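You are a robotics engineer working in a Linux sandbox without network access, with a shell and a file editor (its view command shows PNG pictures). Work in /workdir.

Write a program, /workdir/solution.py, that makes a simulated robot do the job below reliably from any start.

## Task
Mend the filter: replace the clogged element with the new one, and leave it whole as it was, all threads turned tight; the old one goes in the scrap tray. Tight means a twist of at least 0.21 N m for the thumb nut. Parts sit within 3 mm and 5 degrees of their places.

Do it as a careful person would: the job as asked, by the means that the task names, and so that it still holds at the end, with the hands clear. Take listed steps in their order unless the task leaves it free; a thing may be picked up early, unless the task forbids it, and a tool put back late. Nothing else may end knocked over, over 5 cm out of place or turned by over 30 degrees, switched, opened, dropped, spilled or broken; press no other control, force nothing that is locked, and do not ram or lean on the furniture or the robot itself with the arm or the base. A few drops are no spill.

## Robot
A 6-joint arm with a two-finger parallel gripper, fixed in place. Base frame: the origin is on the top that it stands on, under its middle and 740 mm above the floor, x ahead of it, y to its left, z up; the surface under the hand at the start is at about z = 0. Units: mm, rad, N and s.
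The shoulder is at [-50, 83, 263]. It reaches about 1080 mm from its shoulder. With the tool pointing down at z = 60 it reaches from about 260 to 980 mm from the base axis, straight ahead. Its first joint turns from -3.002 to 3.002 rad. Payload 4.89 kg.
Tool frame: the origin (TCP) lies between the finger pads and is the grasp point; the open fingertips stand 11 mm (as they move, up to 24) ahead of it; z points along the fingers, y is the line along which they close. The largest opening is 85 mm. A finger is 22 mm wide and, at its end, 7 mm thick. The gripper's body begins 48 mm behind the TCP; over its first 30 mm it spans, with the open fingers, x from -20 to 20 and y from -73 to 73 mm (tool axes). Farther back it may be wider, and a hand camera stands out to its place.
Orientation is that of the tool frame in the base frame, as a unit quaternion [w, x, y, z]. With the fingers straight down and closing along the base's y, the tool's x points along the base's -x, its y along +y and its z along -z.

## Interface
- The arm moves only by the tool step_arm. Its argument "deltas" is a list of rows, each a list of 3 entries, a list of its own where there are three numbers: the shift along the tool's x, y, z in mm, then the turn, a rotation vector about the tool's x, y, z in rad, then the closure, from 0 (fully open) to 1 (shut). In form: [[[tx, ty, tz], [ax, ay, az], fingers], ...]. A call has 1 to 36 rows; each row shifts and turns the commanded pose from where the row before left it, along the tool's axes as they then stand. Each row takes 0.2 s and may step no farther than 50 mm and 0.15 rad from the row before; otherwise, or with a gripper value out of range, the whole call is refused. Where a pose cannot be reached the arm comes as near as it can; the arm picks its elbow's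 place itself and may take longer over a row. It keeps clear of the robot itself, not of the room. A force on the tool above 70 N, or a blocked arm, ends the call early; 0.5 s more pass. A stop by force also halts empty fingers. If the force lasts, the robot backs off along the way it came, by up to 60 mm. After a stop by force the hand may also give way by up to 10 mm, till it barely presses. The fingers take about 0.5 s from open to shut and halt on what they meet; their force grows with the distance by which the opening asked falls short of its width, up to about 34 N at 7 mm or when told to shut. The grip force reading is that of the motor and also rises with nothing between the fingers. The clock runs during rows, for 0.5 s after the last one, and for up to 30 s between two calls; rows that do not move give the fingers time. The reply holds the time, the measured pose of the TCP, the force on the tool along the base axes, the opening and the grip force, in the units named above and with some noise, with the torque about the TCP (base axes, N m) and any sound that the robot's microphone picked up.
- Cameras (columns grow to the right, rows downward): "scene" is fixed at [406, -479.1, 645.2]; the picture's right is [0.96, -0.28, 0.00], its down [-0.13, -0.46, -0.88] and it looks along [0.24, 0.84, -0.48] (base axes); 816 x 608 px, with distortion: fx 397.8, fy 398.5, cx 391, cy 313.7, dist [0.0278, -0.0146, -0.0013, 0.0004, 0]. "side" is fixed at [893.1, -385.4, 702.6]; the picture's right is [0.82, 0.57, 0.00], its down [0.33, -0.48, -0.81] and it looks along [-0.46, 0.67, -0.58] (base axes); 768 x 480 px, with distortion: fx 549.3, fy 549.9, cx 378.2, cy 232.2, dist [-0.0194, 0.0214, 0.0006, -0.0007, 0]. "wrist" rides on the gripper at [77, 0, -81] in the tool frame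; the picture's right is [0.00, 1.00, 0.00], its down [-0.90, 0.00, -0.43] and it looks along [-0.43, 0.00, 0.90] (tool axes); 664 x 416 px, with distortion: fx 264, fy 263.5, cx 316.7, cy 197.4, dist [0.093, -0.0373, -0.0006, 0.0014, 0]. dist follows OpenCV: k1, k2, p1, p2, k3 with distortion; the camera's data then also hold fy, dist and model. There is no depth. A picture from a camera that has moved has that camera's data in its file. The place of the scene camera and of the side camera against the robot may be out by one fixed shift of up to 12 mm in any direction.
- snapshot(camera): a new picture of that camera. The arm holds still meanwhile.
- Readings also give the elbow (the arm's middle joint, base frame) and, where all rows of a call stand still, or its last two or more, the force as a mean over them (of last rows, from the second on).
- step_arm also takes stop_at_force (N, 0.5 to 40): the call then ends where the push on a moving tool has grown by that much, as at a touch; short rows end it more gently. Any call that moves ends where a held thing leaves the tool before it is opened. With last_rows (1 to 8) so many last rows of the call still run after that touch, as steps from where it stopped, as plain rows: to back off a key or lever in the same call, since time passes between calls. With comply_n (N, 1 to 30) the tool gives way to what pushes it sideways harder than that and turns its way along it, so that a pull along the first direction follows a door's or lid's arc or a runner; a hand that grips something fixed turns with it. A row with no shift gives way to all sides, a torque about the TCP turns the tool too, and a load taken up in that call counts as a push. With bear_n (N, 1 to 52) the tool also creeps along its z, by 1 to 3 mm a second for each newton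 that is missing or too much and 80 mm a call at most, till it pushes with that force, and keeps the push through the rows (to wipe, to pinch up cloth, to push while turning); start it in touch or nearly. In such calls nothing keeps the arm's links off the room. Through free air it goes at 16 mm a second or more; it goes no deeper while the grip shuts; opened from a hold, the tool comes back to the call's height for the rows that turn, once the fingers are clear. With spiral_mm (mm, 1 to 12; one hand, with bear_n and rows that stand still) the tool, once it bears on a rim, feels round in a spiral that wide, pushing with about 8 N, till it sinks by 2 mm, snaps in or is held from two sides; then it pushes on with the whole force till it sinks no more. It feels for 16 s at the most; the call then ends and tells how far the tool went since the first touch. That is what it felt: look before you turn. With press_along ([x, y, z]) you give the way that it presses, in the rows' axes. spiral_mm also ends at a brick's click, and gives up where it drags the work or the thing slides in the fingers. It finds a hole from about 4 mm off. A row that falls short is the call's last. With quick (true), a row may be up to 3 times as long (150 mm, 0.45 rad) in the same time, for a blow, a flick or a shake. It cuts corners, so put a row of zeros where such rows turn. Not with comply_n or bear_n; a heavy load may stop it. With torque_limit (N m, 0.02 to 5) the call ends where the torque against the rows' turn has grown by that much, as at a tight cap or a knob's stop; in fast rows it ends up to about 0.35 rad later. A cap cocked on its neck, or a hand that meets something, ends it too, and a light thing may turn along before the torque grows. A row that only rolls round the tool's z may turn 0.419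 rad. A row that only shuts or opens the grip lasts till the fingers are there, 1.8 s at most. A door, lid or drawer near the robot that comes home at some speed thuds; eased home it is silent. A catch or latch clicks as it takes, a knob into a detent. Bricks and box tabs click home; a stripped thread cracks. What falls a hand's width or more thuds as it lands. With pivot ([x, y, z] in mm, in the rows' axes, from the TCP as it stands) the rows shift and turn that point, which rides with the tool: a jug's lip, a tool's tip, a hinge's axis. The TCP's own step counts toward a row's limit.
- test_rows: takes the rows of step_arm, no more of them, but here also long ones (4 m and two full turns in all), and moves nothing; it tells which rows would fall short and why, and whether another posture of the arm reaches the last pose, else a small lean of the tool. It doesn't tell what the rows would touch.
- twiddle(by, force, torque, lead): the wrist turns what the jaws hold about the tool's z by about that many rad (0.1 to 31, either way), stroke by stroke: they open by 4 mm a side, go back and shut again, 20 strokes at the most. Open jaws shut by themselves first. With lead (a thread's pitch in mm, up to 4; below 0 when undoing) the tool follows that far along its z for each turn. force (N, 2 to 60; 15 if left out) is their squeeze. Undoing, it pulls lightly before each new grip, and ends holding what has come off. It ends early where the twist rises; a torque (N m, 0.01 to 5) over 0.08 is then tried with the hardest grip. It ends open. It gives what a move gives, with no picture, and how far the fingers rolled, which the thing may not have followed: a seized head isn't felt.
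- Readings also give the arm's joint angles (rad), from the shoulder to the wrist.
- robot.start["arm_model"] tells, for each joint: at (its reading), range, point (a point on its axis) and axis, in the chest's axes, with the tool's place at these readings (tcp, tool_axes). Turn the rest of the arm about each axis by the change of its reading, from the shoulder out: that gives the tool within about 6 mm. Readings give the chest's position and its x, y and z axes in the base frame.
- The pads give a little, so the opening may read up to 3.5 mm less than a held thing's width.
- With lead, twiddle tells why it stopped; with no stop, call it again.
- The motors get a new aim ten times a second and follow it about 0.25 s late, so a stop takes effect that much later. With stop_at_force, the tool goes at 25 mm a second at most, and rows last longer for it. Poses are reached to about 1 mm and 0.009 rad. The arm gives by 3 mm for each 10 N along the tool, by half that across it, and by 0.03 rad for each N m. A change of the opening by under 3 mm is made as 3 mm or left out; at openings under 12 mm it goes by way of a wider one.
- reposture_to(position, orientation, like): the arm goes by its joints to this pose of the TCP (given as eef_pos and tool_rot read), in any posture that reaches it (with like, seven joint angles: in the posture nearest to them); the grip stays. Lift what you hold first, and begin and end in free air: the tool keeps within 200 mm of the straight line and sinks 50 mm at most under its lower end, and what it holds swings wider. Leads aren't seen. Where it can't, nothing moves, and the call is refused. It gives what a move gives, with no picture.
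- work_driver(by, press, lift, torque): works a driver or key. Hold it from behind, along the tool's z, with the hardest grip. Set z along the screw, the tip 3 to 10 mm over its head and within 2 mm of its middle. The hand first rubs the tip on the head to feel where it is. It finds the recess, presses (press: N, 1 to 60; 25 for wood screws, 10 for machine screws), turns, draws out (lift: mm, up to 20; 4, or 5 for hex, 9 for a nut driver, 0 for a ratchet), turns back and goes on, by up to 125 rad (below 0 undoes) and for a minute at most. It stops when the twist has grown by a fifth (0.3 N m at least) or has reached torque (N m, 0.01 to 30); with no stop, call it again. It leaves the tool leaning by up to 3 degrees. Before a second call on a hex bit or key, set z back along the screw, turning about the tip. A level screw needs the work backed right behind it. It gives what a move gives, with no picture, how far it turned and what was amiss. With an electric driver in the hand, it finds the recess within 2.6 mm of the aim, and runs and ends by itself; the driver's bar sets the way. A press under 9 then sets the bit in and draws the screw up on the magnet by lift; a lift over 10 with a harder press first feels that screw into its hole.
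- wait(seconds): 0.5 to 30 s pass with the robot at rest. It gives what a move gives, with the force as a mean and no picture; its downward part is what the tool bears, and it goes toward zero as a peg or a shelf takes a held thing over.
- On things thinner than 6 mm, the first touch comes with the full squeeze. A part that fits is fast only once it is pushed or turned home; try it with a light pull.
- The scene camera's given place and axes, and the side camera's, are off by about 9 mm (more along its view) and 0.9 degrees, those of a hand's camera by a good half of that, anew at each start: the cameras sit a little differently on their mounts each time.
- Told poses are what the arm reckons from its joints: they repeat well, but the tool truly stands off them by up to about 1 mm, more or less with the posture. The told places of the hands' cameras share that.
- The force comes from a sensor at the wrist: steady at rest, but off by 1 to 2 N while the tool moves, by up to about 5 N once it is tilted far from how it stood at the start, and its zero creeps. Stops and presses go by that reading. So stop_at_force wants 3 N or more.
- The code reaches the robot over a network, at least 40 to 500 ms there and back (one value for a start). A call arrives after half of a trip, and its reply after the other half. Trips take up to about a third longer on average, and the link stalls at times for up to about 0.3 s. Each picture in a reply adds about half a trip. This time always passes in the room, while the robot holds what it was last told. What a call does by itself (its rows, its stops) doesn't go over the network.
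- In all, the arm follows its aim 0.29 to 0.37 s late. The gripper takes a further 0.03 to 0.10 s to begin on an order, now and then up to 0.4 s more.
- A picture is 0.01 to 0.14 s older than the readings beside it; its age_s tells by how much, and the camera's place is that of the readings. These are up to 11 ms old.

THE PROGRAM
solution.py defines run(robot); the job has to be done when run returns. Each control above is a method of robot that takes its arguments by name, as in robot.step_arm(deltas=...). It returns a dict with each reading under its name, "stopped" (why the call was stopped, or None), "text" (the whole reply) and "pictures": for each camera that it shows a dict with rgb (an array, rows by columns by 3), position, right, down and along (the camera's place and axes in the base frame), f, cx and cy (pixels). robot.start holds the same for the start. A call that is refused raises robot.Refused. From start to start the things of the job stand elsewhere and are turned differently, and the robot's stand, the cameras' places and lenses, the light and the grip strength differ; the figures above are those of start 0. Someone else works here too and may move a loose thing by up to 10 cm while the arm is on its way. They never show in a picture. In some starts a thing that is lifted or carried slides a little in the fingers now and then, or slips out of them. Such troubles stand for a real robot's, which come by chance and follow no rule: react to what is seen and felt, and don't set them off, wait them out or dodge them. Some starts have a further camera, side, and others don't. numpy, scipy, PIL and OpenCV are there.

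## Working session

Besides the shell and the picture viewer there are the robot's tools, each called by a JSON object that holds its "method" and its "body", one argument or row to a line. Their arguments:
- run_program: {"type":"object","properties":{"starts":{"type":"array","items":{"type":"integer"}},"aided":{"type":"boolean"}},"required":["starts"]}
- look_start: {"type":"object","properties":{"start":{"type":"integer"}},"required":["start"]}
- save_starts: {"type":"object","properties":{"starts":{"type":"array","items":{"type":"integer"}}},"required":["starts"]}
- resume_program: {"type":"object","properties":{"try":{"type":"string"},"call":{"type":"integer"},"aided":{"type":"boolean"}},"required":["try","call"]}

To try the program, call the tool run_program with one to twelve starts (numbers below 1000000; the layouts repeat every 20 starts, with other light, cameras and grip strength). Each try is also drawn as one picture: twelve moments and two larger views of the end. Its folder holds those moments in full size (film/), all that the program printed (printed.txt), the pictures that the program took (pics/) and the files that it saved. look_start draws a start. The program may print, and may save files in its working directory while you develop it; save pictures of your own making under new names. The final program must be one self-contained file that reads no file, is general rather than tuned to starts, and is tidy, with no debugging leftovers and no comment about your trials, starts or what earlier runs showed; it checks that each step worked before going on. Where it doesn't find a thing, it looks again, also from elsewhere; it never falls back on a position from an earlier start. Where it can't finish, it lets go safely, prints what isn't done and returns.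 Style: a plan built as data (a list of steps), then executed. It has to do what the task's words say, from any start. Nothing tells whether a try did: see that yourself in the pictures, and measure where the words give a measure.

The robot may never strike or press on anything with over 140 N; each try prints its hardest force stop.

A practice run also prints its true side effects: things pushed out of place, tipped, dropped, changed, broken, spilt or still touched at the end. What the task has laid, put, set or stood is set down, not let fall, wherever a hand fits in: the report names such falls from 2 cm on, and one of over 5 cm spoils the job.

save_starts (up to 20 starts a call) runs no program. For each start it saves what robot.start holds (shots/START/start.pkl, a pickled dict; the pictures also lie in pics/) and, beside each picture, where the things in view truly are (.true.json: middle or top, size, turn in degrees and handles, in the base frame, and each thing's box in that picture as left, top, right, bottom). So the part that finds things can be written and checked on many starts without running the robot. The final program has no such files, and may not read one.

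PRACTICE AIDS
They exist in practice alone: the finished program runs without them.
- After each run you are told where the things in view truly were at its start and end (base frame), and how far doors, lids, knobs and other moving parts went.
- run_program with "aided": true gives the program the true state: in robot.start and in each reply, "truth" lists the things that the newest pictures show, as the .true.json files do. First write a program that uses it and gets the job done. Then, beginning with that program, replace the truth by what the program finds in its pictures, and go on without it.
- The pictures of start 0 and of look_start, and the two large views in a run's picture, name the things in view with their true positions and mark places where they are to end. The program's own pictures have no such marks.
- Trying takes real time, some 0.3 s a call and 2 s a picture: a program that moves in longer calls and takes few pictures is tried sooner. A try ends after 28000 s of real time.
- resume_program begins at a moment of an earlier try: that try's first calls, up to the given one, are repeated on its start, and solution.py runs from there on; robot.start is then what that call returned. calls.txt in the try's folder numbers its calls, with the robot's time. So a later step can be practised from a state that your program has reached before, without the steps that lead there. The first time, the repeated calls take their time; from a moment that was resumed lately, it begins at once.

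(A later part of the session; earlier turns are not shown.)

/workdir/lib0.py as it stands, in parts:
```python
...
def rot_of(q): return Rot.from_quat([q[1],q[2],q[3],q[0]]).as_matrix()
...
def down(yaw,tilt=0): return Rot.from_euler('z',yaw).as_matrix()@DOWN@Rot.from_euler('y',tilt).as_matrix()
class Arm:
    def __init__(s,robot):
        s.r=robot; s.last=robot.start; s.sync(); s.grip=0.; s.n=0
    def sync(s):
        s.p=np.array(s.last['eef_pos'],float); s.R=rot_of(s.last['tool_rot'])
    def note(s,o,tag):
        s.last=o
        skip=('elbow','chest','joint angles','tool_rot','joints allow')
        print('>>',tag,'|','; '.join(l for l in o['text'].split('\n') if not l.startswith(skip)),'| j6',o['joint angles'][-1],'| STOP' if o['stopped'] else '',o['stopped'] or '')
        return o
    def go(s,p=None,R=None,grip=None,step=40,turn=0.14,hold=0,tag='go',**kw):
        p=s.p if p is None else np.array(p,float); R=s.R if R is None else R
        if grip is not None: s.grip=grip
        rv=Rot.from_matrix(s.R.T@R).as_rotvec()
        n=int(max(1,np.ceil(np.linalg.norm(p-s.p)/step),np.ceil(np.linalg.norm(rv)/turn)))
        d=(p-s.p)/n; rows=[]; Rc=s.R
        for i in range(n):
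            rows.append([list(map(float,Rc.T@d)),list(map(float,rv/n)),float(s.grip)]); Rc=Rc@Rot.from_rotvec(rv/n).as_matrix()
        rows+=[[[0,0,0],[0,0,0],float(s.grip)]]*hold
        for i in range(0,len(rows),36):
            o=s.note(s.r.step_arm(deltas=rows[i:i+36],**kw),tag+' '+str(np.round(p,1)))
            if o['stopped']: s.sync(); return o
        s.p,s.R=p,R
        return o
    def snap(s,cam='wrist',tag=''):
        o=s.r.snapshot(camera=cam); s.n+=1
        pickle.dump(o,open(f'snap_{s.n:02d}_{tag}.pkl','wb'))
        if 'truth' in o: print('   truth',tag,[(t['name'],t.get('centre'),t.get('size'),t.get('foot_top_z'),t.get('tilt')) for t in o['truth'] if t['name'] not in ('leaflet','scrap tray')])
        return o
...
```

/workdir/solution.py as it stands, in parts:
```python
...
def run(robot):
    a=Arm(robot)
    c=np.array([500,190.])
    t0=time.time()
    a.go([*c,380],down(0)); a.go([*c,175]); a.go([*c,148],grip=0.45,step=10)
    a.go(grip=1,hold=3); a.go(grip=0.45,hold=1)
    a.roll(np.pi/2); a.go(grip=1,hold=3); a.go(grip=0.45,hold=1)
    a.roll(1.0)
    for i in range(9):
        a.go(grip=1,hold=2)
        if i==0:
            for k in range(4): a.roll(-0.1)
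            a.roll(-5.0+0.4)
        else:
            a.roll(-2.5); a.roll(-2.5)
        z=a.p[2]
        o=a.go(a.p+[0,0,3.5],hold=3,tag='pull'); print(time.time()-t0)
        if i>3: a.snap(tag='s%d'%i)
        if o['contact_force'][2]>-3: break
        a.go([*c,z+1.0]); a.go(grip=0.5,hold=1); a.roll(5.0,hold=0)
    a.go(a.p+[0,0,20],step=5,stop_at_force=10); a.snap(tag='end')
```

```bash
cd /workdir; sed -e "s/('new element.*('thumb nut'/('thumb nut'/" -e 's/contact_force/F/; s/gripper_width/w/; s/finger_force/ff/; s/eef_pos/p/; s/ft_torque/T/' runs/004_start0/printed.txt | cut -c1-260
```

```text
>> go [500. 190. 380.] | t: 2.9; p: [501.1, 189.7, 380.0]; F: [-0.2, 0.2, 0.0]; T: [-0.02, -0.03, 0.0]; w: 85.3; ff: 0.0 | j6 0.124  
>> go [500. 190. 175.] | t: 5.2; p: [499.9, 190.8, 174.4]; F: [-0.3, 0.0, 0.6]; T: [0.0, -0.04, -0.02]; w: 85.3; ff: 0.0 | j6 0.127  
>> go [500. 190. 148.] | t: 6.9; p: [500.6, 190.4, 147.2]; F: [-0.3, 0.4, 0.9]; T: [-0.05, -0.06, 0.01]; w: 47.2; ff: 0.1 | j6 0.127  
>> go [500. 190. 148.] | t: 9.0; p: [500.7, 189.8, 147.6]; F: [2.1, -3.8, 0.7]; mean force: [1.24, -3.15, 0.57]; T: [-0.17, 0.02, 0.09]; w: 32.1; ff: 33.5 | j6 0.127  
>> go [500. 190. 148.] | t: 11.1; p: [500.7, 189.8, 147.6]; F: [-0.1, 0.0, 0.2]; mean force: [0.02, 0.1, 0.24]; T: [-0.01, -0.02, 0.01]; w: 47.2; ff: 0.0 | j6 0.129  
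>> roll 1.57 | t: 13.3; p: [500.5, 190.5, 147.4]; F: [0.0, -0.2, 0.4]; mean force: [0.1, 0.06, 0.27]; T: [0.03, 0.01, 0.01]; w: 47.2; ff: 0.2 | j6 1.693  
>> go [500. 190. 148.] | t: 15.4; p: [500.5, 190.5, 147.6]; F: [-1.8, -0.3, 1.3]; mean force: [-0.45, -0.15, 0.64]; T: [0.03, -0.03, 0.05]; w: 32.1; ff: 34.0 | j6 1.698  
>> go [500. 190. 148.] | t: 17.0; p: [500.5, 190.5, 147.5]; F: [-0.1, -0.5, 0.1]; mean force: [-0.24, -0.26, 0.22]; T: [0.08, -0.02, 0.01]; w: 47.2; ff: 0.1 | j6 1.698  
>> roll 1.00 | t: 19.1; p: [500.5, 190.5, 147.4]; F: [0.1, 0.1, 0.0]; mean force: [-0.19, -0.24, 0.2]; T: [-0.01, 0.01, 0.01]; w: 47.2; ff: 0.0 | j6 2.697  
>> go [500. 190. 148.] | t: 21.0; p: [500.8, 190.0, 147.7]; F: [3.1, -1.1, 0.1]; mean force: [2.0, -0.89, 0.23]; T: [0.2, 0.08, -0.06]; w: 31.3; ff: 34.1 | j6 2.695  
>> roll -0.10 | t: 22.6; p: [500.8, 190.0, 147.7]; F: [3.8, -1.9, 0.2]; mean force: [3.33, -1.03, 0.22]; T: [-0.04, 0.04, -0.04]; w: 31.3; ff: 33.8 | j6 2.597  
>> roll -0.10 | t: 24.3; p: [500.7, 190.0, 147.7]; F: [-0.6, 0.9, 0.6]; mean force: [-0.06, -0.15, 0.54]; T: [-0.22, -0.12, 0.06]; w: 31.3; ff: 33.5 | j6 2.496  
>> roll -0.10 | t: 25.9; p: [500.7, 190.0, 147.7]; F: [-1.2, 1.0, 0.8]; mean force: [-0.26, 0.14, 0.37]; T: [-0.21, -0.11, 0.05]; w: 31.3; ff: 32.9 | j6 2.395  
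>> roll -0.10 | t: 27.6; p: [500.7, 190.0, 147.7]; F: [-1.6, 0.9, 1.0]; mean force: [-0.29, -0.07, 0.24]; T: [-0.11, -0.02, 0.04]; w: 31.3; ff: 33.4 | j6 2.297  
>> roll -4.60 | t: 31.5; p: [500.7, 189.4, 148.7]; F: [1.5, -3.6, 2.2]; mean force: [1.5, -3.71, 2.45]; T: [-0.03, -0.02, -0.03]; w: 31.3; ff: 33.8 | j6 -2.307  
>> pull [500.  190.  151.5] | t: 33.4; p: [500.7, 189.5, 148.7]; F: [3.2, -4.4, -5.2]; mean force: [3.5, -3.74, -5.56]; T: [0.05, -0.08, -0.02]; w: 31.3; ff: 33.0 | j6 -2.309  
44.52171540260315
>> go [500. 190. 149.] | t: 34.7; p: [500.7, 189.5, 148.6]; F: [1.6, -4.0, -0.5]; T: [0.06, -0.07, -0.01]; w: 31.3; ff: 33.4 | j6 -2.309  
>> go [500. 190. 149.] | t: 36.8; p: [500.7, 189.4, 148.6]; F: [0.0, 0.1, -0.3]; mean force: [-0.01, 0.05, -0.06]; T: [-0.02, 0.0, 0.0]; w: 42.9; ff: 0.1 | j6 -2.311  
>> roll 5.00 | t: 40.5; p: [500.3, 190.7, 148.4]; F: [-0.3, 0.2, 0.1]; T: [-0.04, -0.05, 0.0]; w: 42.9; ff: 0.0 | j6 2.697  
>> go [500. 190. 149.] | t: 42.4; p: [500.9, 190.1, 148.6]; F: [2.0, -0.1, 0.1]; mean force: [1.84, -0.95, 0.14]; T: [-0.03, -0.06, 0.04]; w: 31.6; ff: 33.8 | j6 2.695  
>> roll -2.50 | t: 45.2; p: [500.0, 189.6, 149.1]; F: [-1.7, -4.4, 3.3]; mean force: [-1.95, -3.84, 2.76]; T: [0.08, 0.09, -0.03]; w: 31.6; ff: 33.2 | j6 0.194  
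>> roll -2.50 | t: 48.1; p: [500.7, 189.4, 149.7]; F: [1.2, -4.0, 2.5]; mean force: [0.94, -3.77, 2.67]; T: [-0.01, -0.03, -0.03]; w: 31.6; ff: 33.2 | j6 -2.304  
>> pull [500.  190.  152.5] | t: 50.0; p: [500.7, 189.4, 149.7]; F: [2.7, -4.1, -5.5]; mean force: [2.88, -3.88, -5.29]; T: [0.04, -0.16, -0.03]; w: 31.6; ff: 32.9 | j6 -2.304  
70.5633614063263
>> go [500. 190. 150.] | t: 51.2; p: [500.7, 189.4, 149.7]; F: [1.3, -4.2, 0.0]; T: [0.01, -0.13, -0.01]; w: 31.6; ff: 33.2 | j6 -2.304  
>> go [500. 190. 150.] | t: 53.3; p: [500.7, 189.3, 149.7]; F: [-0.4, 0.1, 0.3]; mean force: [-0.4, 0.1, 0.21]; T: [-0.02, -0.06, 0.0]; w: 42.4; ff: 0.0 | j6 -2.307  
>> roll 5.00 | t: 57.0; p: [499.9, 190.6, 149.3]; F: [0.1, 0.2, -0.1]; T: [-0.05, 0.0, 0.01]; w: 42.9; ff: 0.0 | j6 2.7  
>> go [500. 190. 150.] | t: 58.9; p: [500.7, 189.7, 149.6]; F: [-1.3, -3.0, 0.0]; mean force: [-0.77, -2.52, 0.42]; T: [-0.03, -0.09, 0.04]; w: 32.1; ff: 33.7 | j6 2.698  
>> roll -2.50 | t: 61.8; p: [500.4, 189.5, 150.0]; F: [-1.7, -4.1, 0.2]; mean force: [-1.67, -4.06, 0.31]; T: [0.0, -0.01, -0.05]; w: 32.1; ff: 33.4 | j6 0.195  
>> roll -2.50 | t: 64.6; p: [500.8, 189.6, 150.5]; F: [-2.2, -3.8, 3.4]; mean force: [-2.28, -3.59, 3.34]; T: [0.03, -0.05, -0.01]; w: 32.1; ff: 33.8 | j6 -2.304  
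>> pull [500.  190.  153.5] | t: 66.5; p: [500.7, 189.5, 150.6]; F: [0.2, -3.2, -4.9]; mean force: [0.09, -3.34, -4.75]; T: [0.0, -0.1, -0.01]; w: 32.1; ff: 34.1 | j6 -2.309  
91.09352040290833
>> go [500. 190. 151.] | t: 67.7; p: [500.7, 189.6, 150.6]; F: [-1.4, -3.9, 0.3]; T: [0.04, -0.05, -0.02]; w: 32.1; ff: 33.5 | j6 -2.309  
>> go [500. 190. 151.] | t: 69.8; p: [500.7, 189.5, 150.5]; F: [0.1, 0.1, 0.0]; mean force: [-0.03, 0.17, 0.06]; T: [-0.01, 0.0, 0.02]; w: 43.2; ff: 0.1 | j6 -2.311  
>> roll 5.00 | t: 73.5; p: [500.6, 190.5, 150.2]; F: [-0.1, 0.0, -0.1]; T: [0.0, -0.02, 0.0]; w: 43.2; ff: 0.1 | j6 2.7  
>> go [500. 190. 151.] | t: 75.4; p: [500.9, 190.0, 150.4]; F: [3.4, -1.2, 0.1]; mean force: [2.2, -0.98, 0.06]; T: [0.01, 0.02, 0.01]; w: 32.1; ff: 33.5 | j6 2.697  
>> roll -2.50 | t: 78.3; p: [499.9, 189.9, 150.9]; F: [-2.0, -4.7, 0.5]; mean force: [-1.81, -4.11, 0.56]; T: [0.0, -0.05, -0.02]; w: 32.1; ff: 33.9 | j6 0.197  
>> roll -2.50 | t: 81.1; p: [501.1, 189.1, 151.2]; F: [0.9, -4.1, 1.8]; mean force: [0.93, -4.04, 1.86]; T: [-0.01, -0.2, -0.02]; w: 32.1; ff: 33.3 | j6 -2.302  
>> pull [500.  190.  154.5] | t: 83.0; p: [501.1, 189.1, 151.3]; F: [3.8, -4.0, -8.5]; mean force: [3.44, -4.06, -8.39]; T: [-0.02, -0.24, -0.01]; w: 31.6; ff: 34.1 | j6 -2.304  
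111.81053352355957
>> go [500. 190. 152.] | t: 84.3; p: [501.1, 189.1, 151.2]; F: [0.8, -4.7, -0.6]; T: [0.06, -0.25, 0.01]; w: 31.6; ff: 33.8 | j6 -2.304  
>> go [500. 190. 152.] | t: 86.5; p: [501.1, 189.0, 151.2]; F: [-0.3, 0.1, -0.1]; mean force: [-0.26, -0.06, -0.09]; T: [-0.02, -0.05, 0.0]; w: 42.9; ff: 0.0 | j6 -2.307  
>> roll 5.00 | t: 90.3; p: [500.3, 190.4, 151.3]; F: [0.0, 0.1, -0.3]; T: [-0.03, -0.01, 0.0]; w: 42.9; ff: 0.0 | j6 2.702  
>> go [500. 190. 152.] | t: 92.2; p: [500.9, 189.9, 151.8]; F: [1.2, -2.3, 0.5]; mean force: [1.03, -1.87, 0.43]; T: [0.0, -0.04, 0.0]; w: 31.3; ff: 33.8 | j6 2.7  
>> roll -2.50 | t: 95.2; p: [500.3, 189.6, 152.0]; F: [-1.5, -3.5, 0.4]; mean force: [-1.58, -3.89, 0.51]; T: [0.0, -0.03, -0.03]; w: 31.3; ff: 33.4 | j6 0.199  
>> roll -2.50 | t: 98.0; p: [500.8, 189.4, 152.5]; F: [1.0, -4.4, 2.3]; mean force: [0.39, -3.93, 2.55]; T: [0.02, 0.03, -0.03]; w: 31.3; ff: 33.4 | j6 -2.302  
>> pull [500.  190.  155.5] | t: 99.9; p: [500.8, 189.4, 152.5]; F: [3.8, -3.6, -5.8]; mean force: [3.39, -3.84, -5.61]; T: [-0.07, 0.03, -0.04]; w: 31.3; ff: 33.2 | j6 -2.302  
130.4995312690735
   truth s4 [('thumb nut', [500.0, 190.0, 134.0], [32.0, 32.0, 17.0], [126.0, 143.0], 0)]
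>> go [500. 190. 153.] | t: 101.8; p: [500.8, 189.4, 152.5]; F: [1.9, -4.2, -0.4]; T: [-0.03, 0.02, -0.03]; w: 31.3; ff: 33.6 | j6 -2.302  
>> go [500. 190. 153.] | t: 103.9; p: [500.8, 189.4, 152.4]; F: [-0.1, 0.1, 0.1]; mean force: [0.07, -0.11, -0.07]; T: [-0.02, -0.03, -0.01]; w: 42.9; ff: 0.0 | j6 -2.306  
>> roll 5.00 | t: 107.6; p: [500.4, 190.7, 152.7]; F: [0.1, 0.0, 0.2]; T: [-0.01, -0.01, -0.01]; w: 42.9; ff: 0.1 | j6 2.705  
>> go [500. 190. 153.] | t: 109.5; p: [500.9, 189.9, 153.3]; F: [2.7, -0.9, 2.0]; mean force: [2.01, -1.08, 1.49]; T: [-0.01, 0.02, -0.01]; w: 31.6; ff: 33.3 | j6 2.707  
>> roll -2.50 | t: 112.4; p: [500.1, 189.6, 153.9]; F: [-1.3, -4.0, 3.4]; mean force: [-1.57, -3.69, 3.37]; T: [0.04, 0.06, -0.05]; w: 31.6; ff: 33.9 | j6 0.201  
>> roll -2.50 | t: 115.3; p: [500.8, 189.5, 154.4]; F: [1.5, -3.9, 4.8]; mean force: [1.33, -3.75, 5.03]; T: [-0.01, 0.02, -0.04]; w: 31.6; ff: 33.5 | j6 -2.297  
>> pull [500.  190.  156.5] | t: 117.2; p: [500.7, 189.5, 154.4]; F: [4.3, -3.8, -5.3]; mean force: [4.01, -3.74, -5.2]; T: [0.03, -0.07, -0.04]; w: 31.6; ff: 33.2 | j6 -2.297  
151.26265287399292
   truth s5 [('thumb nut', [500.0, 190.0, 135.0], [32.0, 32.0, 17.0], [127.0, 144.0], 0)]
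>> go [500. 190. 154.] | t: 119.1; p: [500.7, 189.5, 154.4]; F: [1.7, -4.0, 2.1]; T: [0.0, -0.08, -0.03]; w: 31.6; ff: 33.8 | j6 -2.297  
>> go [500. 190. 154.] | t: 121.2; p: [500.7, 189.4, 154.4]; F: [0.0, 0.1, 0.1]; mean force: [0.15, 0.1, 0.08]; T: [-0.02, 0.0, 0.0]; w: 42.9; ff: 0.2 | j6 -2.297  
>> roll 5.00 | t: 124.8; p: [500.2, 190.5, 153.6]; F: [-0.2, 0.1, 0.0]; T: [-0.02, -0.04, 0.01]; w: 42.9; ff: 0.0 | j6 2.71  
>> go [500. 190. 154.] | t: 126.7; p: [500.8, 189.8, 154.1]; F: [-0.6, 0.1, 2.9]; mean force: [0.03, -0.65, 1.85]; T: [-0.03, 0.01, 0.01]; w: 32.1; ff: 34.2 | j6 2.709  
>> roll -2.50 | t: 129.6; p: [500.2, 189.6, 154.6]; F: [-1.9, -4.0, 2.5]; mean force: [-1.92, -3.79, 2.9]; T: [0.02, 0.0, -0.04]; w: 32.1; ff: 33.3 | j6 0.202  
>> roll -2.50 | t: 132.5; p: [500.7, 189.5, 155.1]; F: [0.4, -3.9, 4.9]; mean force: [0.01, -3.97, 4.38]; T: [-0.03, -0.03, -0.04]; w: 32.1; ff: 33.9 | j6 -2.292  
>> pull [500.  190.  157.5] | t: 134.4; p: [500.7, 189.5, 155.1]; F: [3.9, -3.8, -6.0]; mean force: [3.67, -3.85, -5.63]; T: [0.01, -0.06, -0.04]; w: 32.1; ff: 33.7 | j6 -2.292  
168.55411624908447
   truth s6 [('thumb nut', [500.0, 190.0, 136.0], [32.0, 32.0, 17.0], [128.0, 145.0], 0)]
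>> go [500. 190. 155.] | t: 136.3; p: [500.7, 189.5, 155.1]; F: [2.2, -4.1, -0.4]; T: [-0.01, -0.04, -0.04]; w: 32.1; ff: 33.9 | j6 -2.292  
>> go [500. 190. 155.] | t: 138.4; p: [500.7, 189.5, 155.0]; F: [0.2, -0.1, 0.0]; mean force: [0.05, -0.1, -0.12]; T: [0.02, 0.02, -0.02]; w: 42.9; ff: 0.1 | j6 -2.292  
>> roll 5.00 | t: 142.1; p: [500.4, 190.6, 154.1]; F: [0.2, 0.1, -0.1]; T: [-0.02, 0.02, -0.02]; w: 42.9; ff: 0.0 | j6 2.709  
>> go [500. 190. 155.] | t: 143.9; p: [500.9, 190.0, 154.3]; F: [2.6, -0.7, 0.0]; mean force: [2.02, -0.87, -0.03]; T: [0.03, -0.04, 0.0]; w: 31.6; ff: 33.4 | j6 2.707  
>> roll -2.50 | t: 146.8; p: [500.0, 189.7, 155.0]; F: [-1.8, -3.7, 0.4]; mean force: [-1.47, -3.54, 0.31]; T: [0.02, -0.04, -0.03]; w: 31.6; ff: 34.0 | j6 0.202  
>> roll -2.50 | t: 149.6; p: [500.4, 189.7, 155.1]; F: [1.8, -1.5, 0.1]; mean force: [1.23, -2.19, 0.05]; T: [-0.04, -0.07, 0.0]; w: 31.6; ff: 33.9 | j6 -2.302  
>> pull [500.  190.  158.5] | t: 151.5; p: [500.8, 190.1, 157.6]; F: [0.3, -2.1, -1.6]; mean force: [0.47, -2.28, -1.5]; T: [-0.09, -0.08, -0.01]; w: 31.6; ff: 33.6 | j6 -2.299  
184.17736196517944
   truth s7 [('thumb nut', [500.0, 191.0, 139.0], [32.0, 32.0, 17.0], [131.0, 148.0], 0)]
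>> go [500.  190.  178.5] | t: 154.0; p: [500.7, 190.3, 177.9]; F: [0.1, -0.2, -1.4]; T: [0.03, 0.0, -0.02]; w: 31.6; ff: 33.4 | j6 -2.297  
   truth end [('thumb nut', [500.0, 191.0, 160.0], [32.0, 32.0, 17.0], [151.0, 168.0], 0)]
```

```bash
cd /workdir; python3 - <<'E'
s=open('lib0.py').read()
i=s.index("        skip=("); j=s.index("        return o",i)
s=s[:i]+"""        extra=[l for l in o['text'].split('\\n') if not l.startswith(('elbow','chest','joint angles','tool_rot','joints allow','t:','eef_pos','contact_force','ft_torque','gripper_width','finger_force','mean force'))]
        if not tag.startswith('q'): print('>>',tag,'t',o['t'],'p',o['eef_pos'],'F',o.get('mean force',o['contact_force']),'Tz',o['ft_torque'][2],'w',o['gripper_width'],'j6',o['joint angles'][-1],'; '.join(extra)[:130])
"""+s[j:]
i=s.index("        if 'truth' in o"); j=s.index("        return o",i)
s=s[:i]+"""        if 'truth' in o: print('   truth',tag,[(t['name'],t.get('centre'),t.get('tilt')) for t in o['truth'] if t['name'].startswith(tuple(getattr(s,'watch',[''])))])
"""+s[j:]
open('lib0.py','w').write(s)
E
cat lib0.py > solution.py; cat >> solution.py <<'E'
def run(robot):
    a=Arm(robot); a.R=down(0)
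    c=np.array([500,190.])
    def over(xy,z=240): a.go([*a.p[:2],z],tag='q'); a.go([*xy,z],tag='q')
    def park(xy,z,op):
        over(xy); a.go([*xy,z+6],tag='q'); a.go([*xy,z-8],step=1,stop_at_force=4); a.go(grip=op,hold=2,tag='q'); a.go([*xy,z+40],tag='q'); a.snap(tag='parked')
    def pick(xy,z,op,tag,up):
        over(xy); a.go([*xy,z+50],grip=op,tag='q'); a.go([*xy,z],step=10,tag='q'); a.go(grip=1,hold=3,tag='grip '+tag); a.snap(tag=tag+'_g'); a.go([*xy,z+3],step=1,hold=3,tag='lift'); a.go([*xy,z+up],step=15,hold=3,tag='lift'); a.snap(tag=tag+'_up')
    def tryin(z0,z1,offs,tag):
        for off in offs:
            a.go([*(c+off),z0],tag='q',hold=1); a.go([*(c+off),z1],step=2,stop_at_force=6,tag=f'{tag} off {off}'); 
            if off is not offs[-1]: a.go([*(c+off),z0],step=5,tag='q')
    a.watch=['magnet','clog']
    pick(c,116,0.4,'magnet',60); park([400,-20],26,0.35)
    pick(c,93,0.2,'old',110); park([600,83],57,0.3)
    a.watch=['new']
    pick([617,298],53,0.2,'new',60); over(c); a.go([*c,195],tag='q'); a.snap(tag='new_over')
    tryin(192,170,[(3,0),(2,0),(0,-2),(0,1),(0,0)],'new')
    a.go([*c,98],step=5,stop_at_force=10); a.go([*c,85],step=1,stop_at_force=6); a.go(grip=.25,hold=2); a.go([*c,170],tag='q'); a.snap(tag='new_in')
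    a.watch=['magnet']
    pick([400,-20],26,0.35,'magnet2',40); over(c); a.go([*c,170],tag='q'); a.snap(tag='magnet_over')
    tryin(165,145,[(3,0),(2,0),(0,0)],'magnet')
    a.go([*c,120],step=5,stop_at_force=10); a.go([*c,108],step=1,stop_at_force=6); a.go(grip=.4,hold=2); a.go([*c,170],tag='q'); a.snap(tag='magnet_in')
    a.watch=['filter']
    pick([380,180],71,0,'housing2',60); over(c); a.go([*c,215],tag='q'); a.snap(tag='housing_over')
    a.go([*c,140],step=5,stop_at_force=8)
    tryin(140,95,[(3,0),(2,0),(0,0)],'housing'); a.go(grip=0,hold=2); a.go([*c,170],tag='q'); a.snap(tag='housing_in')
    a.watch=['seal']
    pick([400,60.5],26,0.4,'collar2',40); over(c); a.go([*c,170],tag='q'); a.snap(tag='collar_over')
    tryin(165,130,[(3,0),(2,0),(0,0)],'collar'); a.go(grip=0.45,hold=2); a.go([*c,170],tag='q'); a.snap(tag='collar_in')
    a.watch=['thumb']
    pick([480,40],27,0.4,'nut2',40); over(c); a.go([*c,175],tag='q'); a.snap(tag='nut_over')
    tryin(168,145,[(3,0),(2,0),(0,0)],'nut'); a.snap(tag='nut_on')
E
```

```text
(no output)
```

{"method": "resume_program", "body": {
  "try": "003_start0",
  "call": 56,
  "aided": true
}}

```text
start 0: the program ran to its end; ended at 670 s after 161 calls; force stops 10, the hardest at 96 N; side effects: filter new is still touched; filter nut is still touched; picture: runs/005_start0/film.png
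truly, at the start (base frame, mm): new element middle [617.0, 298.0, 25.0], turned -60.0 degrees; filter housing middle [500.0, 190.0, 73.0], turned 0.0 degrees; sealing collar middle [500.0, 190.0, 116.0], turned 0.0 degrees; thumb nut middle [500.0, 190.0, 129.0], turned 0.0 degrees; scrap tray top [600.0, 83.0, 4.0], turned 42.0 degrees; leaflet middle [509.0, 455.0, 133.0], turned -3.0 degrees
truly, at the end (base frame, mm): new element middle [500.0, 190.0, 127.0], turned -29.0 degrees; magnet ring middle [500.0, 191.0, 96.0], turned 6.0 degrees; filter housing middle [599.0, 85.0, 43.0], turned 8.0 degrees; sealing collar middle [501.0, 193.0, 156.0], turned 3.0 degrees; thumb nut middle [498.0, 191.0, 170.0], turned -63.0 degrees; clogged element middle [500.0, 191.0, 65.0], turned 1.0 degrees; scrap tray top [600.0, 82.0, 4.0], turned 42.0 degrees; scrap tray middle [600.0, 82.0, 15.0], turned -138.0 degrees; leaflet middle [509.0, 455.0, 133.0], turned -3.0 degrees
6 -0.291 stops so far: 10, the hardest at 96 N
   truth collar2_up [('sealing collar', [400.0, 62.0, 44.0], 0)]
   truth collar_over [('sealing collar', [500.0, 192.0, 157.0], 0)]
>> collar off (3, 0) [503. 190. 130.] t 621.1 p [501.3, 190.3, 177.4] F [-0.9, -0.1, 6.9] Tz -0.01 w 25.9 j6 0.089 stops so far: 10, the hardest at 96 N; stopped in row 3: the force on the tool changed by as much as was asked; the commanded pose
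>> collar off (2, 0) [502. 190. 130.] t 625.9 p [502.2, 190.1, 177.2] F [-2.5, 0.7, 6.1] Tz -0.04 w 25.9 j6 0.087 stops so far: 10, the hardest at 96 N; stopped in row 3: the force on the tool changed by as much as was asked; the commanded pose
>> collar off (0, 0) [500. 190. 130.] t 630.8 p [501.9, 190.0, 177.3] F [-1.0, 0.4, 5.3] Tz 0.01 w 25.9 j6 0.089 stops so far: 10, the hardest at 96 N; stopped in row 4: the force on the tool changed by as much as was asked; the commanded pose
>> go [501.9 190.  177.3] t 633.1 p [501.9, 190.0, 177.3] F [-0.11, 0.56, 1.35] Tz 0.0 w 46.7 j6 0.089 stops so far: 10, the hardest at 96 N
   truth collar_in [('sealing collar', [503.0, 192.0, 157.0], 0)]
>> grip nut2 [480.  40.  27.] t 644.6 p [480.5, 40.7, 25.4] F [0.01, 0.53, 1.16] Tz -0.01 w 31.6 j6 -0.276 stops so far: 10, the hardest at 96 N
   truth nut2_g [('thumb nut', [480.0, 42.0, 10.0], 4)]
>> lift [480.  40.  30.] t 647.6 p [480.7, 40.7, 27.8] F [-0.03, 0.44, -0.12] Tz 0.0 w 31.6 j6 -0.278 stops so far: 10, the hardest at 96 N
>> lift [480.  40.  67.] t 649.8 p [480.3, 40.7, 64.8] F [0.14, 0.35, -0.4] Tz 0.0 w 31.6 j6 -0.278 stops so far: 10, the hardest at 96 N
   truth nut2_up [('thumb nut', [480.0, 42.0, 49.0], 4)]
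   truth nut_over [('thumb nut', [499.0, 190.0, 170.0], 3)]
>> nut off (3, 0) [503. 190. 145.] t 659.7 p [502.3, 189.1, 177.3] F [-0.4, 0.6, 2.8] Tz 0.01 w 31.6 j6 0.086 stops so far: 10, the hardest at 96 N; stopped in row 3: the force on the tool changed by as much as was asked; the commanded pose
>> nut off (2, 0) [502. 190. 145.] t 664.4 p [503.2, 189.4, 177.0] F [-1.3, 0.4, 3.2] Tz -0.02 w 31.6 j6 0.089 stops so far: 10, the hardest at 96 N; stopped in row 3: the force on the tool changed by as much as was asked; the commanded pose
>> nut off (0, 0) [500. 190. 145.] t 668.9 p [501.4, 189.7, 177.2] F [1.0, -0.3, 2.6] Tz 0.01 w 31.6 j6 0.087 stops so far: 10, the hardest at 96 N; stopped in row 3: the force on the tool changed by as much as was asked; the commanded pose
   truth nut_on [('thumb nut', [498.0, 191.0, 170.0], 3)]
```

```bash
cd /workdir; cut -c1-200 runs/005_start0/printed.txt; wc -l runs/005_start0/calls.txt
```

```text
>> grip magnet [500. 190. 116.] t 412.8 p [502.4, 189.6, 136.5] F [-11.47, 0.17, 50.13] Tz -0.04 w 8.1 j6 0.122 stops so far: 1, the hardest at 76 N; stopped in row 1: the force on the tool passed its
   truth magnet_g []
>> lift [500. 190. 119.] t 418.7 p [502.3, 189.7, 136.5] F [-7.84, -3.89, 50.66] Tz 0.03 w 8.1 j6 0.124 stops so far: 1, the hardest at 76 N
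>> lift [500. 190. 176.] t 420.5 p [501.4, 189.5, 138.3] F [0.7, 0.4, -3.5] Tz 0.13 w 8.1 j6 0.124 stops so far: 2, the hardest at 76 N; stopped in row 5: the force on the tool passed its limit at 70 
   truth magnet_up []
>> go [400. -20.  18.] t 426.9 p [499.5, 188.3, 144.6] F [-0.1, 1.4, 0.5] Tz -0.01 w 8.1 j6 0.082 stops so far: 5, the hardest at 78 N; stopped in row 3: the force on the tool changed by as much as wa
   truth parked []
>> grip old [500. 190.  93.] t 442.2 p [500.4, 188.8, 93.5] F [1.67, -2.32, 1.01] Tz -0.01 w 58.9 j6 0.091 stops so far: 5, the hardest at 78 N
   truth old_g [('magnet ring', [500.0, 190.0, 96.0], 0)]
>> lift [500. 190.  96.] t 445.1 p [500.4, 188.8, 94.0] F [3.5, -5.47, -4.63] Tz -0.02 w 58.3 j6 0.096 stops so far: 5, the hardest at 78 N
>> lift [500. 190. 203.] t 448.4 p [499.3, 190.2, 202.8] F [0.19, 0.25, -0.81] Tz -0.01 w 58.1 j6 0.086 stops so far: 5, the hardest at 78 N
   truth old_up [('magnet ring', [500.0, 191.0, 96.0], 0), ('clogged element', [500.0, 191.0, 65.0], 0)]
>> go [600.  83.  49.] t 456.0 p [600.5, 83.9, 65.4] F [-0.1, 0.3, 1.9] Tz -0.01 w 58.1 j6 -0.129 stops so far: 5, the hardest at 78 N; stopped in row 4: the force on the tool changed by as much as wa
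   truth parked [('clogged element', [500.0, 191.0, 65.0], 0)]
>> grip new [617. 298.  53.] t 469.9 p [615.8, 297.5, 55.4] F [-0.07, 0.47, 3.0] Tz 0.0 w 41.3 j6 0.253 stops so far: 5, the hardest at 78 N
   truth new_g [('new element', [616.0, 300.0, 26.0], 4)]
>> lift [617. 298.  56.] t 472.7 p [616.1, 298.4, 57.5] F [0.14, 0.48, 0.5] Tz -0.01 w 41.3 j6 0.253 stops so far: 5, the hardest at 78 N
>> lift [617. 298. 113.] t 475.2 p [616.6, 297.5, 114.2] F [0.33, 0.31, 0.36] Tz 0.01 w 41.3 j6 0.251 stops so far: 5, the hardest at 78 N
   truth new_up [('new element', [617.0, 300.0, 85.0], 4)]
   truth new_over [('new element', [500.0, 191.0, 167.0], 4)]
>> new off (3, 0) [503. 190. 170.] t 485.0 p [502.5, 188.8, 188.4] F [0.6, 0.2, 1.8] Tz 0.02 w 41.3 j6 0.082 stops so far: 5, the hardest at 78 N; stopped in row 4: the force on the tool changed by as
>> new off (2, 0) [502. 190. 170.] t 489.5 p [502.0, 190.0, 188.6] F [0.5, -0.3, 1.4] Tz 0.0 w 41.3 j6 0.086 stops so far: 5, the hardest at 78 N; stopped in row 4: the force on the tool changed by as
>> new off (0, -2) [500. 188. 170.] t 494.2 p [500.2, 186.9, 186.3] F [-0.1, -0.8, -0.6] Tz -0.01 w 41.3 j6 0.08 stops so far: 5, the hardest at 78 N; stopped in row 5: the force on the tool changed b
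>> new off (0, 1) [500. 191. 170.] t 499.1 p [500.2, 192.2, 188.6] F [0.8, 0.0, 1.6] Tz 0.02 w 41.3 j6 0.091 stops so far: 5, the hardest at 78 N; stopped in row 5: the force on the tool changed by as
>> new off (0, 0) [500. 190. 170.] t 503.7 p [499.3, 189.5, 188.5] F [0.6, 0.2, 1.5] Tz 0.01 w 41.3 j6 0.086 stops so far: 5, the hardest at 78 N; stopped in row 5: the force on the tool changed by as
>> go [500. 190.  98.] t 505.2 p [499.5, 189.5, 188.5] F [0.4, 0.5, 1.5] Tz 0.01 w 41.3 j6 0.086 stops so far: 5, the hardest at 78 N; stopped in row 3: the force on the tool changed by as much as was
>> go [500. 190.  85.] t 507.1 p [499.4, 189.5, 188.5] F [0.3, 0.2, 1.4] Tz 0.01 w 41.3 j6 0.086 stops so far: 5, the hardest at 78 N; stopped in row 5: the force on the tool changed by as much as was
>> go [499.4 189.5 188.5] t 509.0 p [499.4, 189.5, 188.4] F [0.11, 0.33, 0.74] Tz 0.02 w 64.0 j6 0.086 stops so far: 5, the hardest at 78 N
   truth new_in [('new element', [501.0, 190.0, 127.0], 0)]
>> grip magnet2 [400. -20.  26.] t 521.0 p [399.8, -19.8, 25.2] F [0.47, -0.06, 0.9] Tz 0.01 w 0.0 j6 -0.536 stops so far: 5, the hardest at 78 N
   truth magnet2_g []
>> lift [400. -20.  29.] t 523.8 p [400.7, -20.2, 27.9] F [0.29, 0.49, 0.44] Tz 0.0 w 0.0 j6 -0.536 stops so far: 5, the hardest at 78 N
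>> lift [400. -20.  66.] t 526.1 p [400.7, -19.5, 65.3] F [0.32, 0.56, 0.04] Tz -0.02 w 0.0 j6 -0.534 stops so far: 5, the hardest at 78 N
   truth magnet2_up []
   truth magnet_over []
>> magnet off (3, 0) [503. 190. 145.] t 536.2 p [502.4, 190.6, 176.5] F [-0.1, 0.3, 6.1] Tz -0.01 w 0.0 j6 0.087 stops so far: 5, the hardest at 78 N; stopped in row 3: the force on the tool changed b
>> magnet off (2, 0) [502. 190. 145.] t 541.0 p [503.0, 190.1, 176.5] F [-2.1, 0.9, 5.2] Tz 0.0 w 0.0 j6 0.084 stops so far: 5, the hardest at 78 N; stopped in row 3: the force on the tool changed by 
>> magnet off (0, 0) [500. 190. 145.] t 545.8 p [501.8, 189.0, 176.8] F [1.0, 0.7, 5.3] Tz 0.0 w 0.0 j6 0.082 stops so far: 5, the hardest at 78 N; stopped in row 3: the force on the tool changed by a
>> go [500. 190. 120.] t 547.3 p [501.1, 189.4, 176.8] F [1.3, 0.0, 4.8] Tz 0.02 w 0.0 j6 0.082 stops so far: 5, the hardest at 78 N; stopped in row 3: the force on the tool changed by as much as was 
>> go [500. 190. 108.] t 549.1 p [501.1, 189.2, 176.8] F [1.0, 0.4, 4.2] Tz 0.0 w 0.0 j6 0.082 stops so far: 5, the hardest at 78 N; stopped in row 5: the force on the tool changed by as much as was a
>> go [501.1 189.2 176.8] t 551.2 p [500.2, 189.1, 176.8] F [0.61, 0.6, 1.8] Tz 0.0 w 51.6 j6 0.08 stops so far: 5, the hardest at 78 N
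   truth magnet_in []
>> grip housing2 [380. 180.  71.] t 562.6 p [379.4, 179.4, 70.8] F [0.37, 0.19, 0.7] Tz 0.01 w 0.0 j6 0.084 stops so far: 5, the hardest at 78 N
   truth housing2_g [('filter housing', [599.0, 85.0, 43.0], 0)]
>> lift [380. 180.  74.] t 565.6 p [379.1, 179.2, 73.9] F [0.38, 0.3, 0.59] Tz 0.0 w 0.0 j6 0.084 stops so far: 5, the hardest at 78 N
>> lift [380. 180. 131.] t 568.0 p [379.1, 179.8, 130.8] F [0.23, 0.54, 0.64] Tz -0.01 w 0.0 j6 0.086 stops so far: 5, the hardest at 78 N
   truth housing2_up [('filter housing', [599.0, 85.0, 43.0], 0)]
   truth housing_over [('filter housing', [599.0, 85.0, 43.0], 0)]
>> go [500. 190. 140.] t 577.2 p [499.6, 190.6, 176.7] F [-0.3, 0.3, 2.0] Tz 0.01 w 0.0 j6 0.086 stops so far: 5, the hardest at 78 N; stopped in row 10: the force on the tool changed by as much as wa
>> housing off (3, 0) [503. 190.  95.] t 580.5 p [500.5, 190.5, 176.7] F [0.2, 0.1, 1.7] Tz 0.01 w 0.0 j6 0.086 stops so far: 6, the hardest at 92 N; stopped in row 4: the force on the tool changed by
>> housing off (2, 0) [502. 190.  95.] t 585.9 p [501.0, 190.6, 176.4] F [-0.7, 0.3, 3.9] Tz 0.0 w 0.0 j6 0.086 stops so far: 8, the hardest at 96 N; stopped in row 3: the force on the tool changed by
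>> housing off (0, 0) [500. 190.  95.] t 592.0 p [501.7, 190.6, 176.7] F [0.2, 0.5, 1.4] Tz 0.01 w 0.0 j6 0.084 stops so far: 10, the hardest at 96 N; stopped in row 4: the force on the tool changed b
>> go [501.7 190.6 176.7] t 594.3 p [501.7, 190.8, 176.7] F [0.2, 0.56, 0.76] Tz -0.01 w 85.3 j6 0.084 stops so far: 10, the hardest at 96 N
   truth housing_in [('filter housing', [599.0, 85.0, 43.0], 0)]
>> grip collar2 [400.   60.5  26. ] t 606.1 p [399.4, 60.4, 25.6] F [0.26, 0.51, 1.12] Tz 0.0 w 26.5 j6 -0.291 stops so far: 10, the hardest at 96 N
   truth collar2_g [('sealing collar', [400.0, 62.0, 5.0], 0)]
>> lift [400.   60.5  29. ] t 609.0 p [399.4, 60.5, 28.4] F [0.19, 0.1, -0.12] Tz 0.0 w 26.5 j6 -0.291 stops so far: 10, the hardest at 96 N
>> lift [400.   60.5  66. ] t 611.2 p [399.3, 60.6, 65.3] F [0.11, 0.29, -0.18] Tz -0.01 w 26.5 j6 -0.291 stops so far: 10, the hardest at 96 N
   truth collar2_up [('sealing collar', [400.0, 62.0, 44.0], 0)]
   truth collar_over [('sealing collar', [500.0, 192.0, 157.0], 0)]
>> collar off (3, 0) [503. 190. 130.] t 621.1 p [501.3, 190.3, 177.4] F [-0.9, -0.1, 6.9] Tz -0.01 w 25.9 j6 0.089 stops so far: 10, the hardest at 96 N; stopped in row 3: the force on the tool change
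>> collar off (2, 0) [502. 190. 130.] t 625.9 p [502.2, 190.1, 177.2] F [-2.5, 0.7, 6.1] Tz -0.04 w 25.9 j6 0.087 stops so far: 10, the hardest at 96 N; stopped in row 3: the force on the tool changed
>> collar off (0, 0) [500. 190. 130.] t 630.8 p [501.9, 190.0, 177.3] F [-1.0, 0.4, 5.3] Tz 0.01 w 25.9 j6 0.089 stops so far: 10, the hardest at 96 N; stopped in row 4: the force on the tool changed 
>> go [501.9 190.  177.3] t 633.1 p [501.9, 190.0, 177.3] F [-0.11, 0.56, 1.35] Tz 0.0 w 46.7 j6 0.089 stops so far: 10, the hardest at 96 N
   truth collar_in [('sealing collar', [503.0, 192.0, 157.0], 0)]
>> grip nut2 [480.  40.  27.] t 644.6 p [480.5, 40.7, 25.4] F [0.01, 0.53, 1.16] Tz -0.01 w 31.6 j6 -0.276 stops so far: 10, the hardest at 96 N
   truth nut2_g [('thumb nut', [480.0, 42.0, 10.0], 4)]
>> lift [480.  40.  30.] t 647.6 p [480.7, 40.7, 27.8] F [-0.03, 0.44, -0.12] Tz 0.0 w 31.6 j6 -0.278 stops so far: 10, the hardest at 96 N
>> lift [480.  40.  67.] t 649.8 p [480.3, 40.7, 64.8] F [0.14, 0.35, -0.4] Tz 0.0 w 31.6 j6 -0.278 stops so far: 10, the hardest at 96 N
   truth nut2_up [('thumb nut', [480.0, 42.0, 49.0], 4)]
   truth nut_over [('thumb nut', [499.0, 190.0, 170.0], 3)]
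>> nut off (3, 0) [503. 190. 145.] t 659.7 p [502.3, 189.1, 177.3] F [-0.4, 0.6, 2.8] Tz 0.01 w 31.6 j6 0.086 stops so far: 10, the hardest at 96 N; stopped in row 3: the force on the tool changed by 
>> nut off (2, 0) [502. 190. 145.] t 664.4 p [503.2, 189.4, 177.0] F [-1.3, 0.4, 3.2] Tz -0.02 w 31.6 j6 0.089 stops so far: 10, the hardest at 96 N; stopped in row 3: the force on the tool changed by
>> nut off (0, 0) [500. 190. 145.] t 668.9 p [501.4, 189.7, 177.2] F [1.0, -0.3, 2.6] Tz 0.01 w 31.6 j6 0.087 stops so far: 10, the hardest at 96 N; stopped in row 3: the force on the tool changed by 
   truth nut_on [('thumb nut', [498.0, 191.0, 170.0], 3)]
217 runs/005_start0/calls.txt
```

```bash
cd /workdir; wc -l runs/003_start0/calls.txt; sed -n '52,58p;68,72p' runs/003_start0/calls.txt; sed -n '55,60p' runs/005_start0/calls.txt
```

```text
71 runs/003_start0/calls.txt
52 396.9 s step_arm
53 397.3 s snapshot
54 401.0 s step_arm
55 401.4 s snapshot
56 402.9 s step_arm
57 404.8 s step_arm
58 406.8 s step_arm
68 421.6 s step_arm
69 422.0 s snapshot
70 423.7 s step_arm
71 424.1 s snapshot
55 401.4 s snapshot
56 402.9 s step_arm
57 404.8 s step_arm
58 406.1 s step_arm
59 407.6 s step_arm
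60 410.3 s step_arm
```

```bash
cd /workdir; python3 - <<'E'
s=open('lib0.py').read()
s=s.replace("class Arm:","""LOG=open('log.txt','w')
def log(*a): print(*a,file=LOG,flush=True)
class Arm:""").replace("print('>>'","log('>>'").replace("print('   truth'","log('   truth'")
s=s.replace("if o['stopped']: s.sync(); return o","""if o['stopped']:
                s.p=np.array(o['eef_pos'],float); return o""")
s+='''    def settle(s,p,R=None,tol=0.3,n=4,tag='q'):
        p=np.array(p,float); R=s.R if R is None else R
        for i in range(n):
            m=np.array(s.last['eef_pos']); Rm=rot_of(s.last['tool_rot'])
            e=p-m; rv=Rot.from_matrix(Rm.T@R).as_rotvec()
            if np.linalg.norm(e[:2])<tol and abs(e[2])<0.8 and np.linalg.norm(rv)<0.01: break
            if np.linalg.norm(rv)<0.01: rv=rv*0
            s.note(s.r.step_arm(deltas=[[list(map(float,Rm.T@e)),list(map(float,rv)),float(s.grip)]]),tag)
        s.p=p; s.R=R
'''
open('lib0.py','w').write(s)
E
cat lib0.py > solution.py; cat >> solution.py <<'E'
def run(robot):
    a=Arm(robot); a.R=down(0)
    c=np.array([500.3,189.8])
    def over(xy,z=240): a.go([*a.p[:2],z],tag='q'); a.go([*xy,z],tag='q')
    over(c,200)
    for d in [(.3,0)]*4+[(-.3,0)]*6+[(0,.3)]*4+[(0,-.3)]*6: a.go(a.p+[*d,0],tag='small')
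    def park(xy,z,op):
        over(xy); a.go([*xy,z+6],tag='q'); a.go([*xy,z-8],step=1,stop_at_force=4); a.go(grip=op,hold=2,tag='q'); a.go([*xy,z+40],tag='q'); a.snap(tag='parked')
    def pick(xy,z,op,tag,up):
        over(xy); a.go([*xy,z+30],grip=op,tag='q'); a.settle([*xy,z+30]); a.go([*xy,z],step=10,tag='q',stop_at_force=15); a.go(grip=1,hold=3,tag='grip '+tag); a.snap(tag=tag+'_g'); a.go([*xy,z+3],step=1,hold=3,tag='lift'); a.go([*xy,z+up],step=15,hold=3,tag='lift'); a.snap(tag=tag+'_up')
    def tryin(z0,z1,offs,tag):
        for off in offs:
            a.go([*(c+off),z0],tag='q'); a.settle([*(c+off),z0]); a.go([*(c+off),z1],step=3,stop_at_force=6,tag=f'{tag} off {off}'); 
            if off is not offs[-1]: a.go([*(c+off),z0],step=10,tag='q')
    a.watch=['magnet','clog']
    pick(c,116,0.4,'magnet',60); park([400,-20],26,0.35)
    pick(c,93,0.2,'old',110); park([600,83],57,0.3)
    over(c); a.go([*c,165],tag='q'); a.snap(tag='stud');  a.go([*(c-[60,0]),165],tag='q'); a.snap(tag='stud2')
    a.watch=['new']
    pick([617.3,297.8],53,0.2,'new',60); over(c); a.go([*c,195],tag='q'); a.snap(tag='new_over')
    tryin(192,170,[(3,0),(2,0),(0,-2),(0,0)],'new')
    a.go([*c,98],step=5,stop_at_force=10); a.go([*c,85],step=1,stop_at_force=6); a.go(grip=.25,hold=2); a.go([*c,170],tag='q'); a.snap(tag='new_in')
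    a.watch=['magnet']
    pick([400,-20],26,0.35,'magnet2',40); over(c); a.go([*c,170],tag='q'); a.snap(tag='magnet_over')
    tryin(165,145,[(3,0),(2,0),(0,0)],'magnet')
    a.go([*c,120],step=5,stop_at_force=10); a.go([*c,108],step=1,stop_at_force=6); a.go(grip=.4,hold=2); a.go([*c,170],tag='q'); a.snap(tag='magnet_in')
    a.watch=['filter']
    pick([379.5,179.4],71,0,'housing2',60); over(c); a.go([*c,215],tag='q'); a.snap(tag='housing_over')
    a.go([*c,140],step=5,stop_at_force=8)
    tryin(140,95,[(3,0),(2,0),(0,0)],'housing'); a.go(grip=0,hold=2); a.go([*c,170],tag='q'); a.snap(tag='housing_in')
    a.watch=['seal']
    pick([400,60.5],26,0.4,'collar2',40); over(c); a.go([*c,170],tag='q'); a.snap(tag='collar_over')
    tryin(165,130,[(3,0),(2,0),(0,0)],'collar'); a.go(grip=0.45,hold=2); a.go([*c,170],tag='q'); a.snap(tag='collar_in')
    a.watch=['thumb']
    pick([480.4,39.6],27,0.4,'nut2',40); over(c); a.go([*c,175],tag='q'); a.snap(tag='nut_over')
    tryin(168,145,[(3,0),(2,0),(0,0)],'nut'); a.snap(tag='nut_on')
E
```

```text
(no output)
```

{"method": "resume_program", "body": {
  "try": "003_start0",
  "call": 71,
  "aided": true
}}

```text
start 0: the program ran to its end; ended at 808 s after 250 calls; force stops 0; side effects: filter nut is still touched; picture: runs/006_start0/film.png
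truly, at the start (base frame, mm): new element middle [617.0, 298.0, 25.0], turned -60.0 degrees; filter housing middle [500.0, 190.0, 73.0], turned 0.0 degrees; sealing collar middle [500.0, 190.0, 116.0], turned 0.0 degrees; thumb nut middle [500.0, 190.0, 129.0], turned 0.0 degrees; scrap tray top [600.0, 83.0, 4.0], turned 42.0 degrees; leaflet middle [509.0, 455.0, 133.0], turned -3.0 degrees
truly, at the end (base frame, mm): new element middle [500.0, 190.0, 65.0], turned -60.0 degrees; magnet ring middle [500.0, 190.0, 96.0], turned 0.0 degrees; filter housing middle [499.0, 190.0, 73.0], turned 0.0 degrees; sealing collar middle [500.0, 190.0, 117.0], turned 0.0 degrees; thumb nut middle [500.0, 190.0, 137.0], turned -64.0 degrees; clogged element middle [600.0, 83.0, 29.0], turned 0.0 degrees; scrap tray top [600.0, 83.0, 4.0], turned 42.0 degrees; scrap tray middle [600.0, 83.0, 15.0], turned -138.0 degrees; leaflet middle [509.0, 455.0, 133.0], turned -3.0 degrees
```

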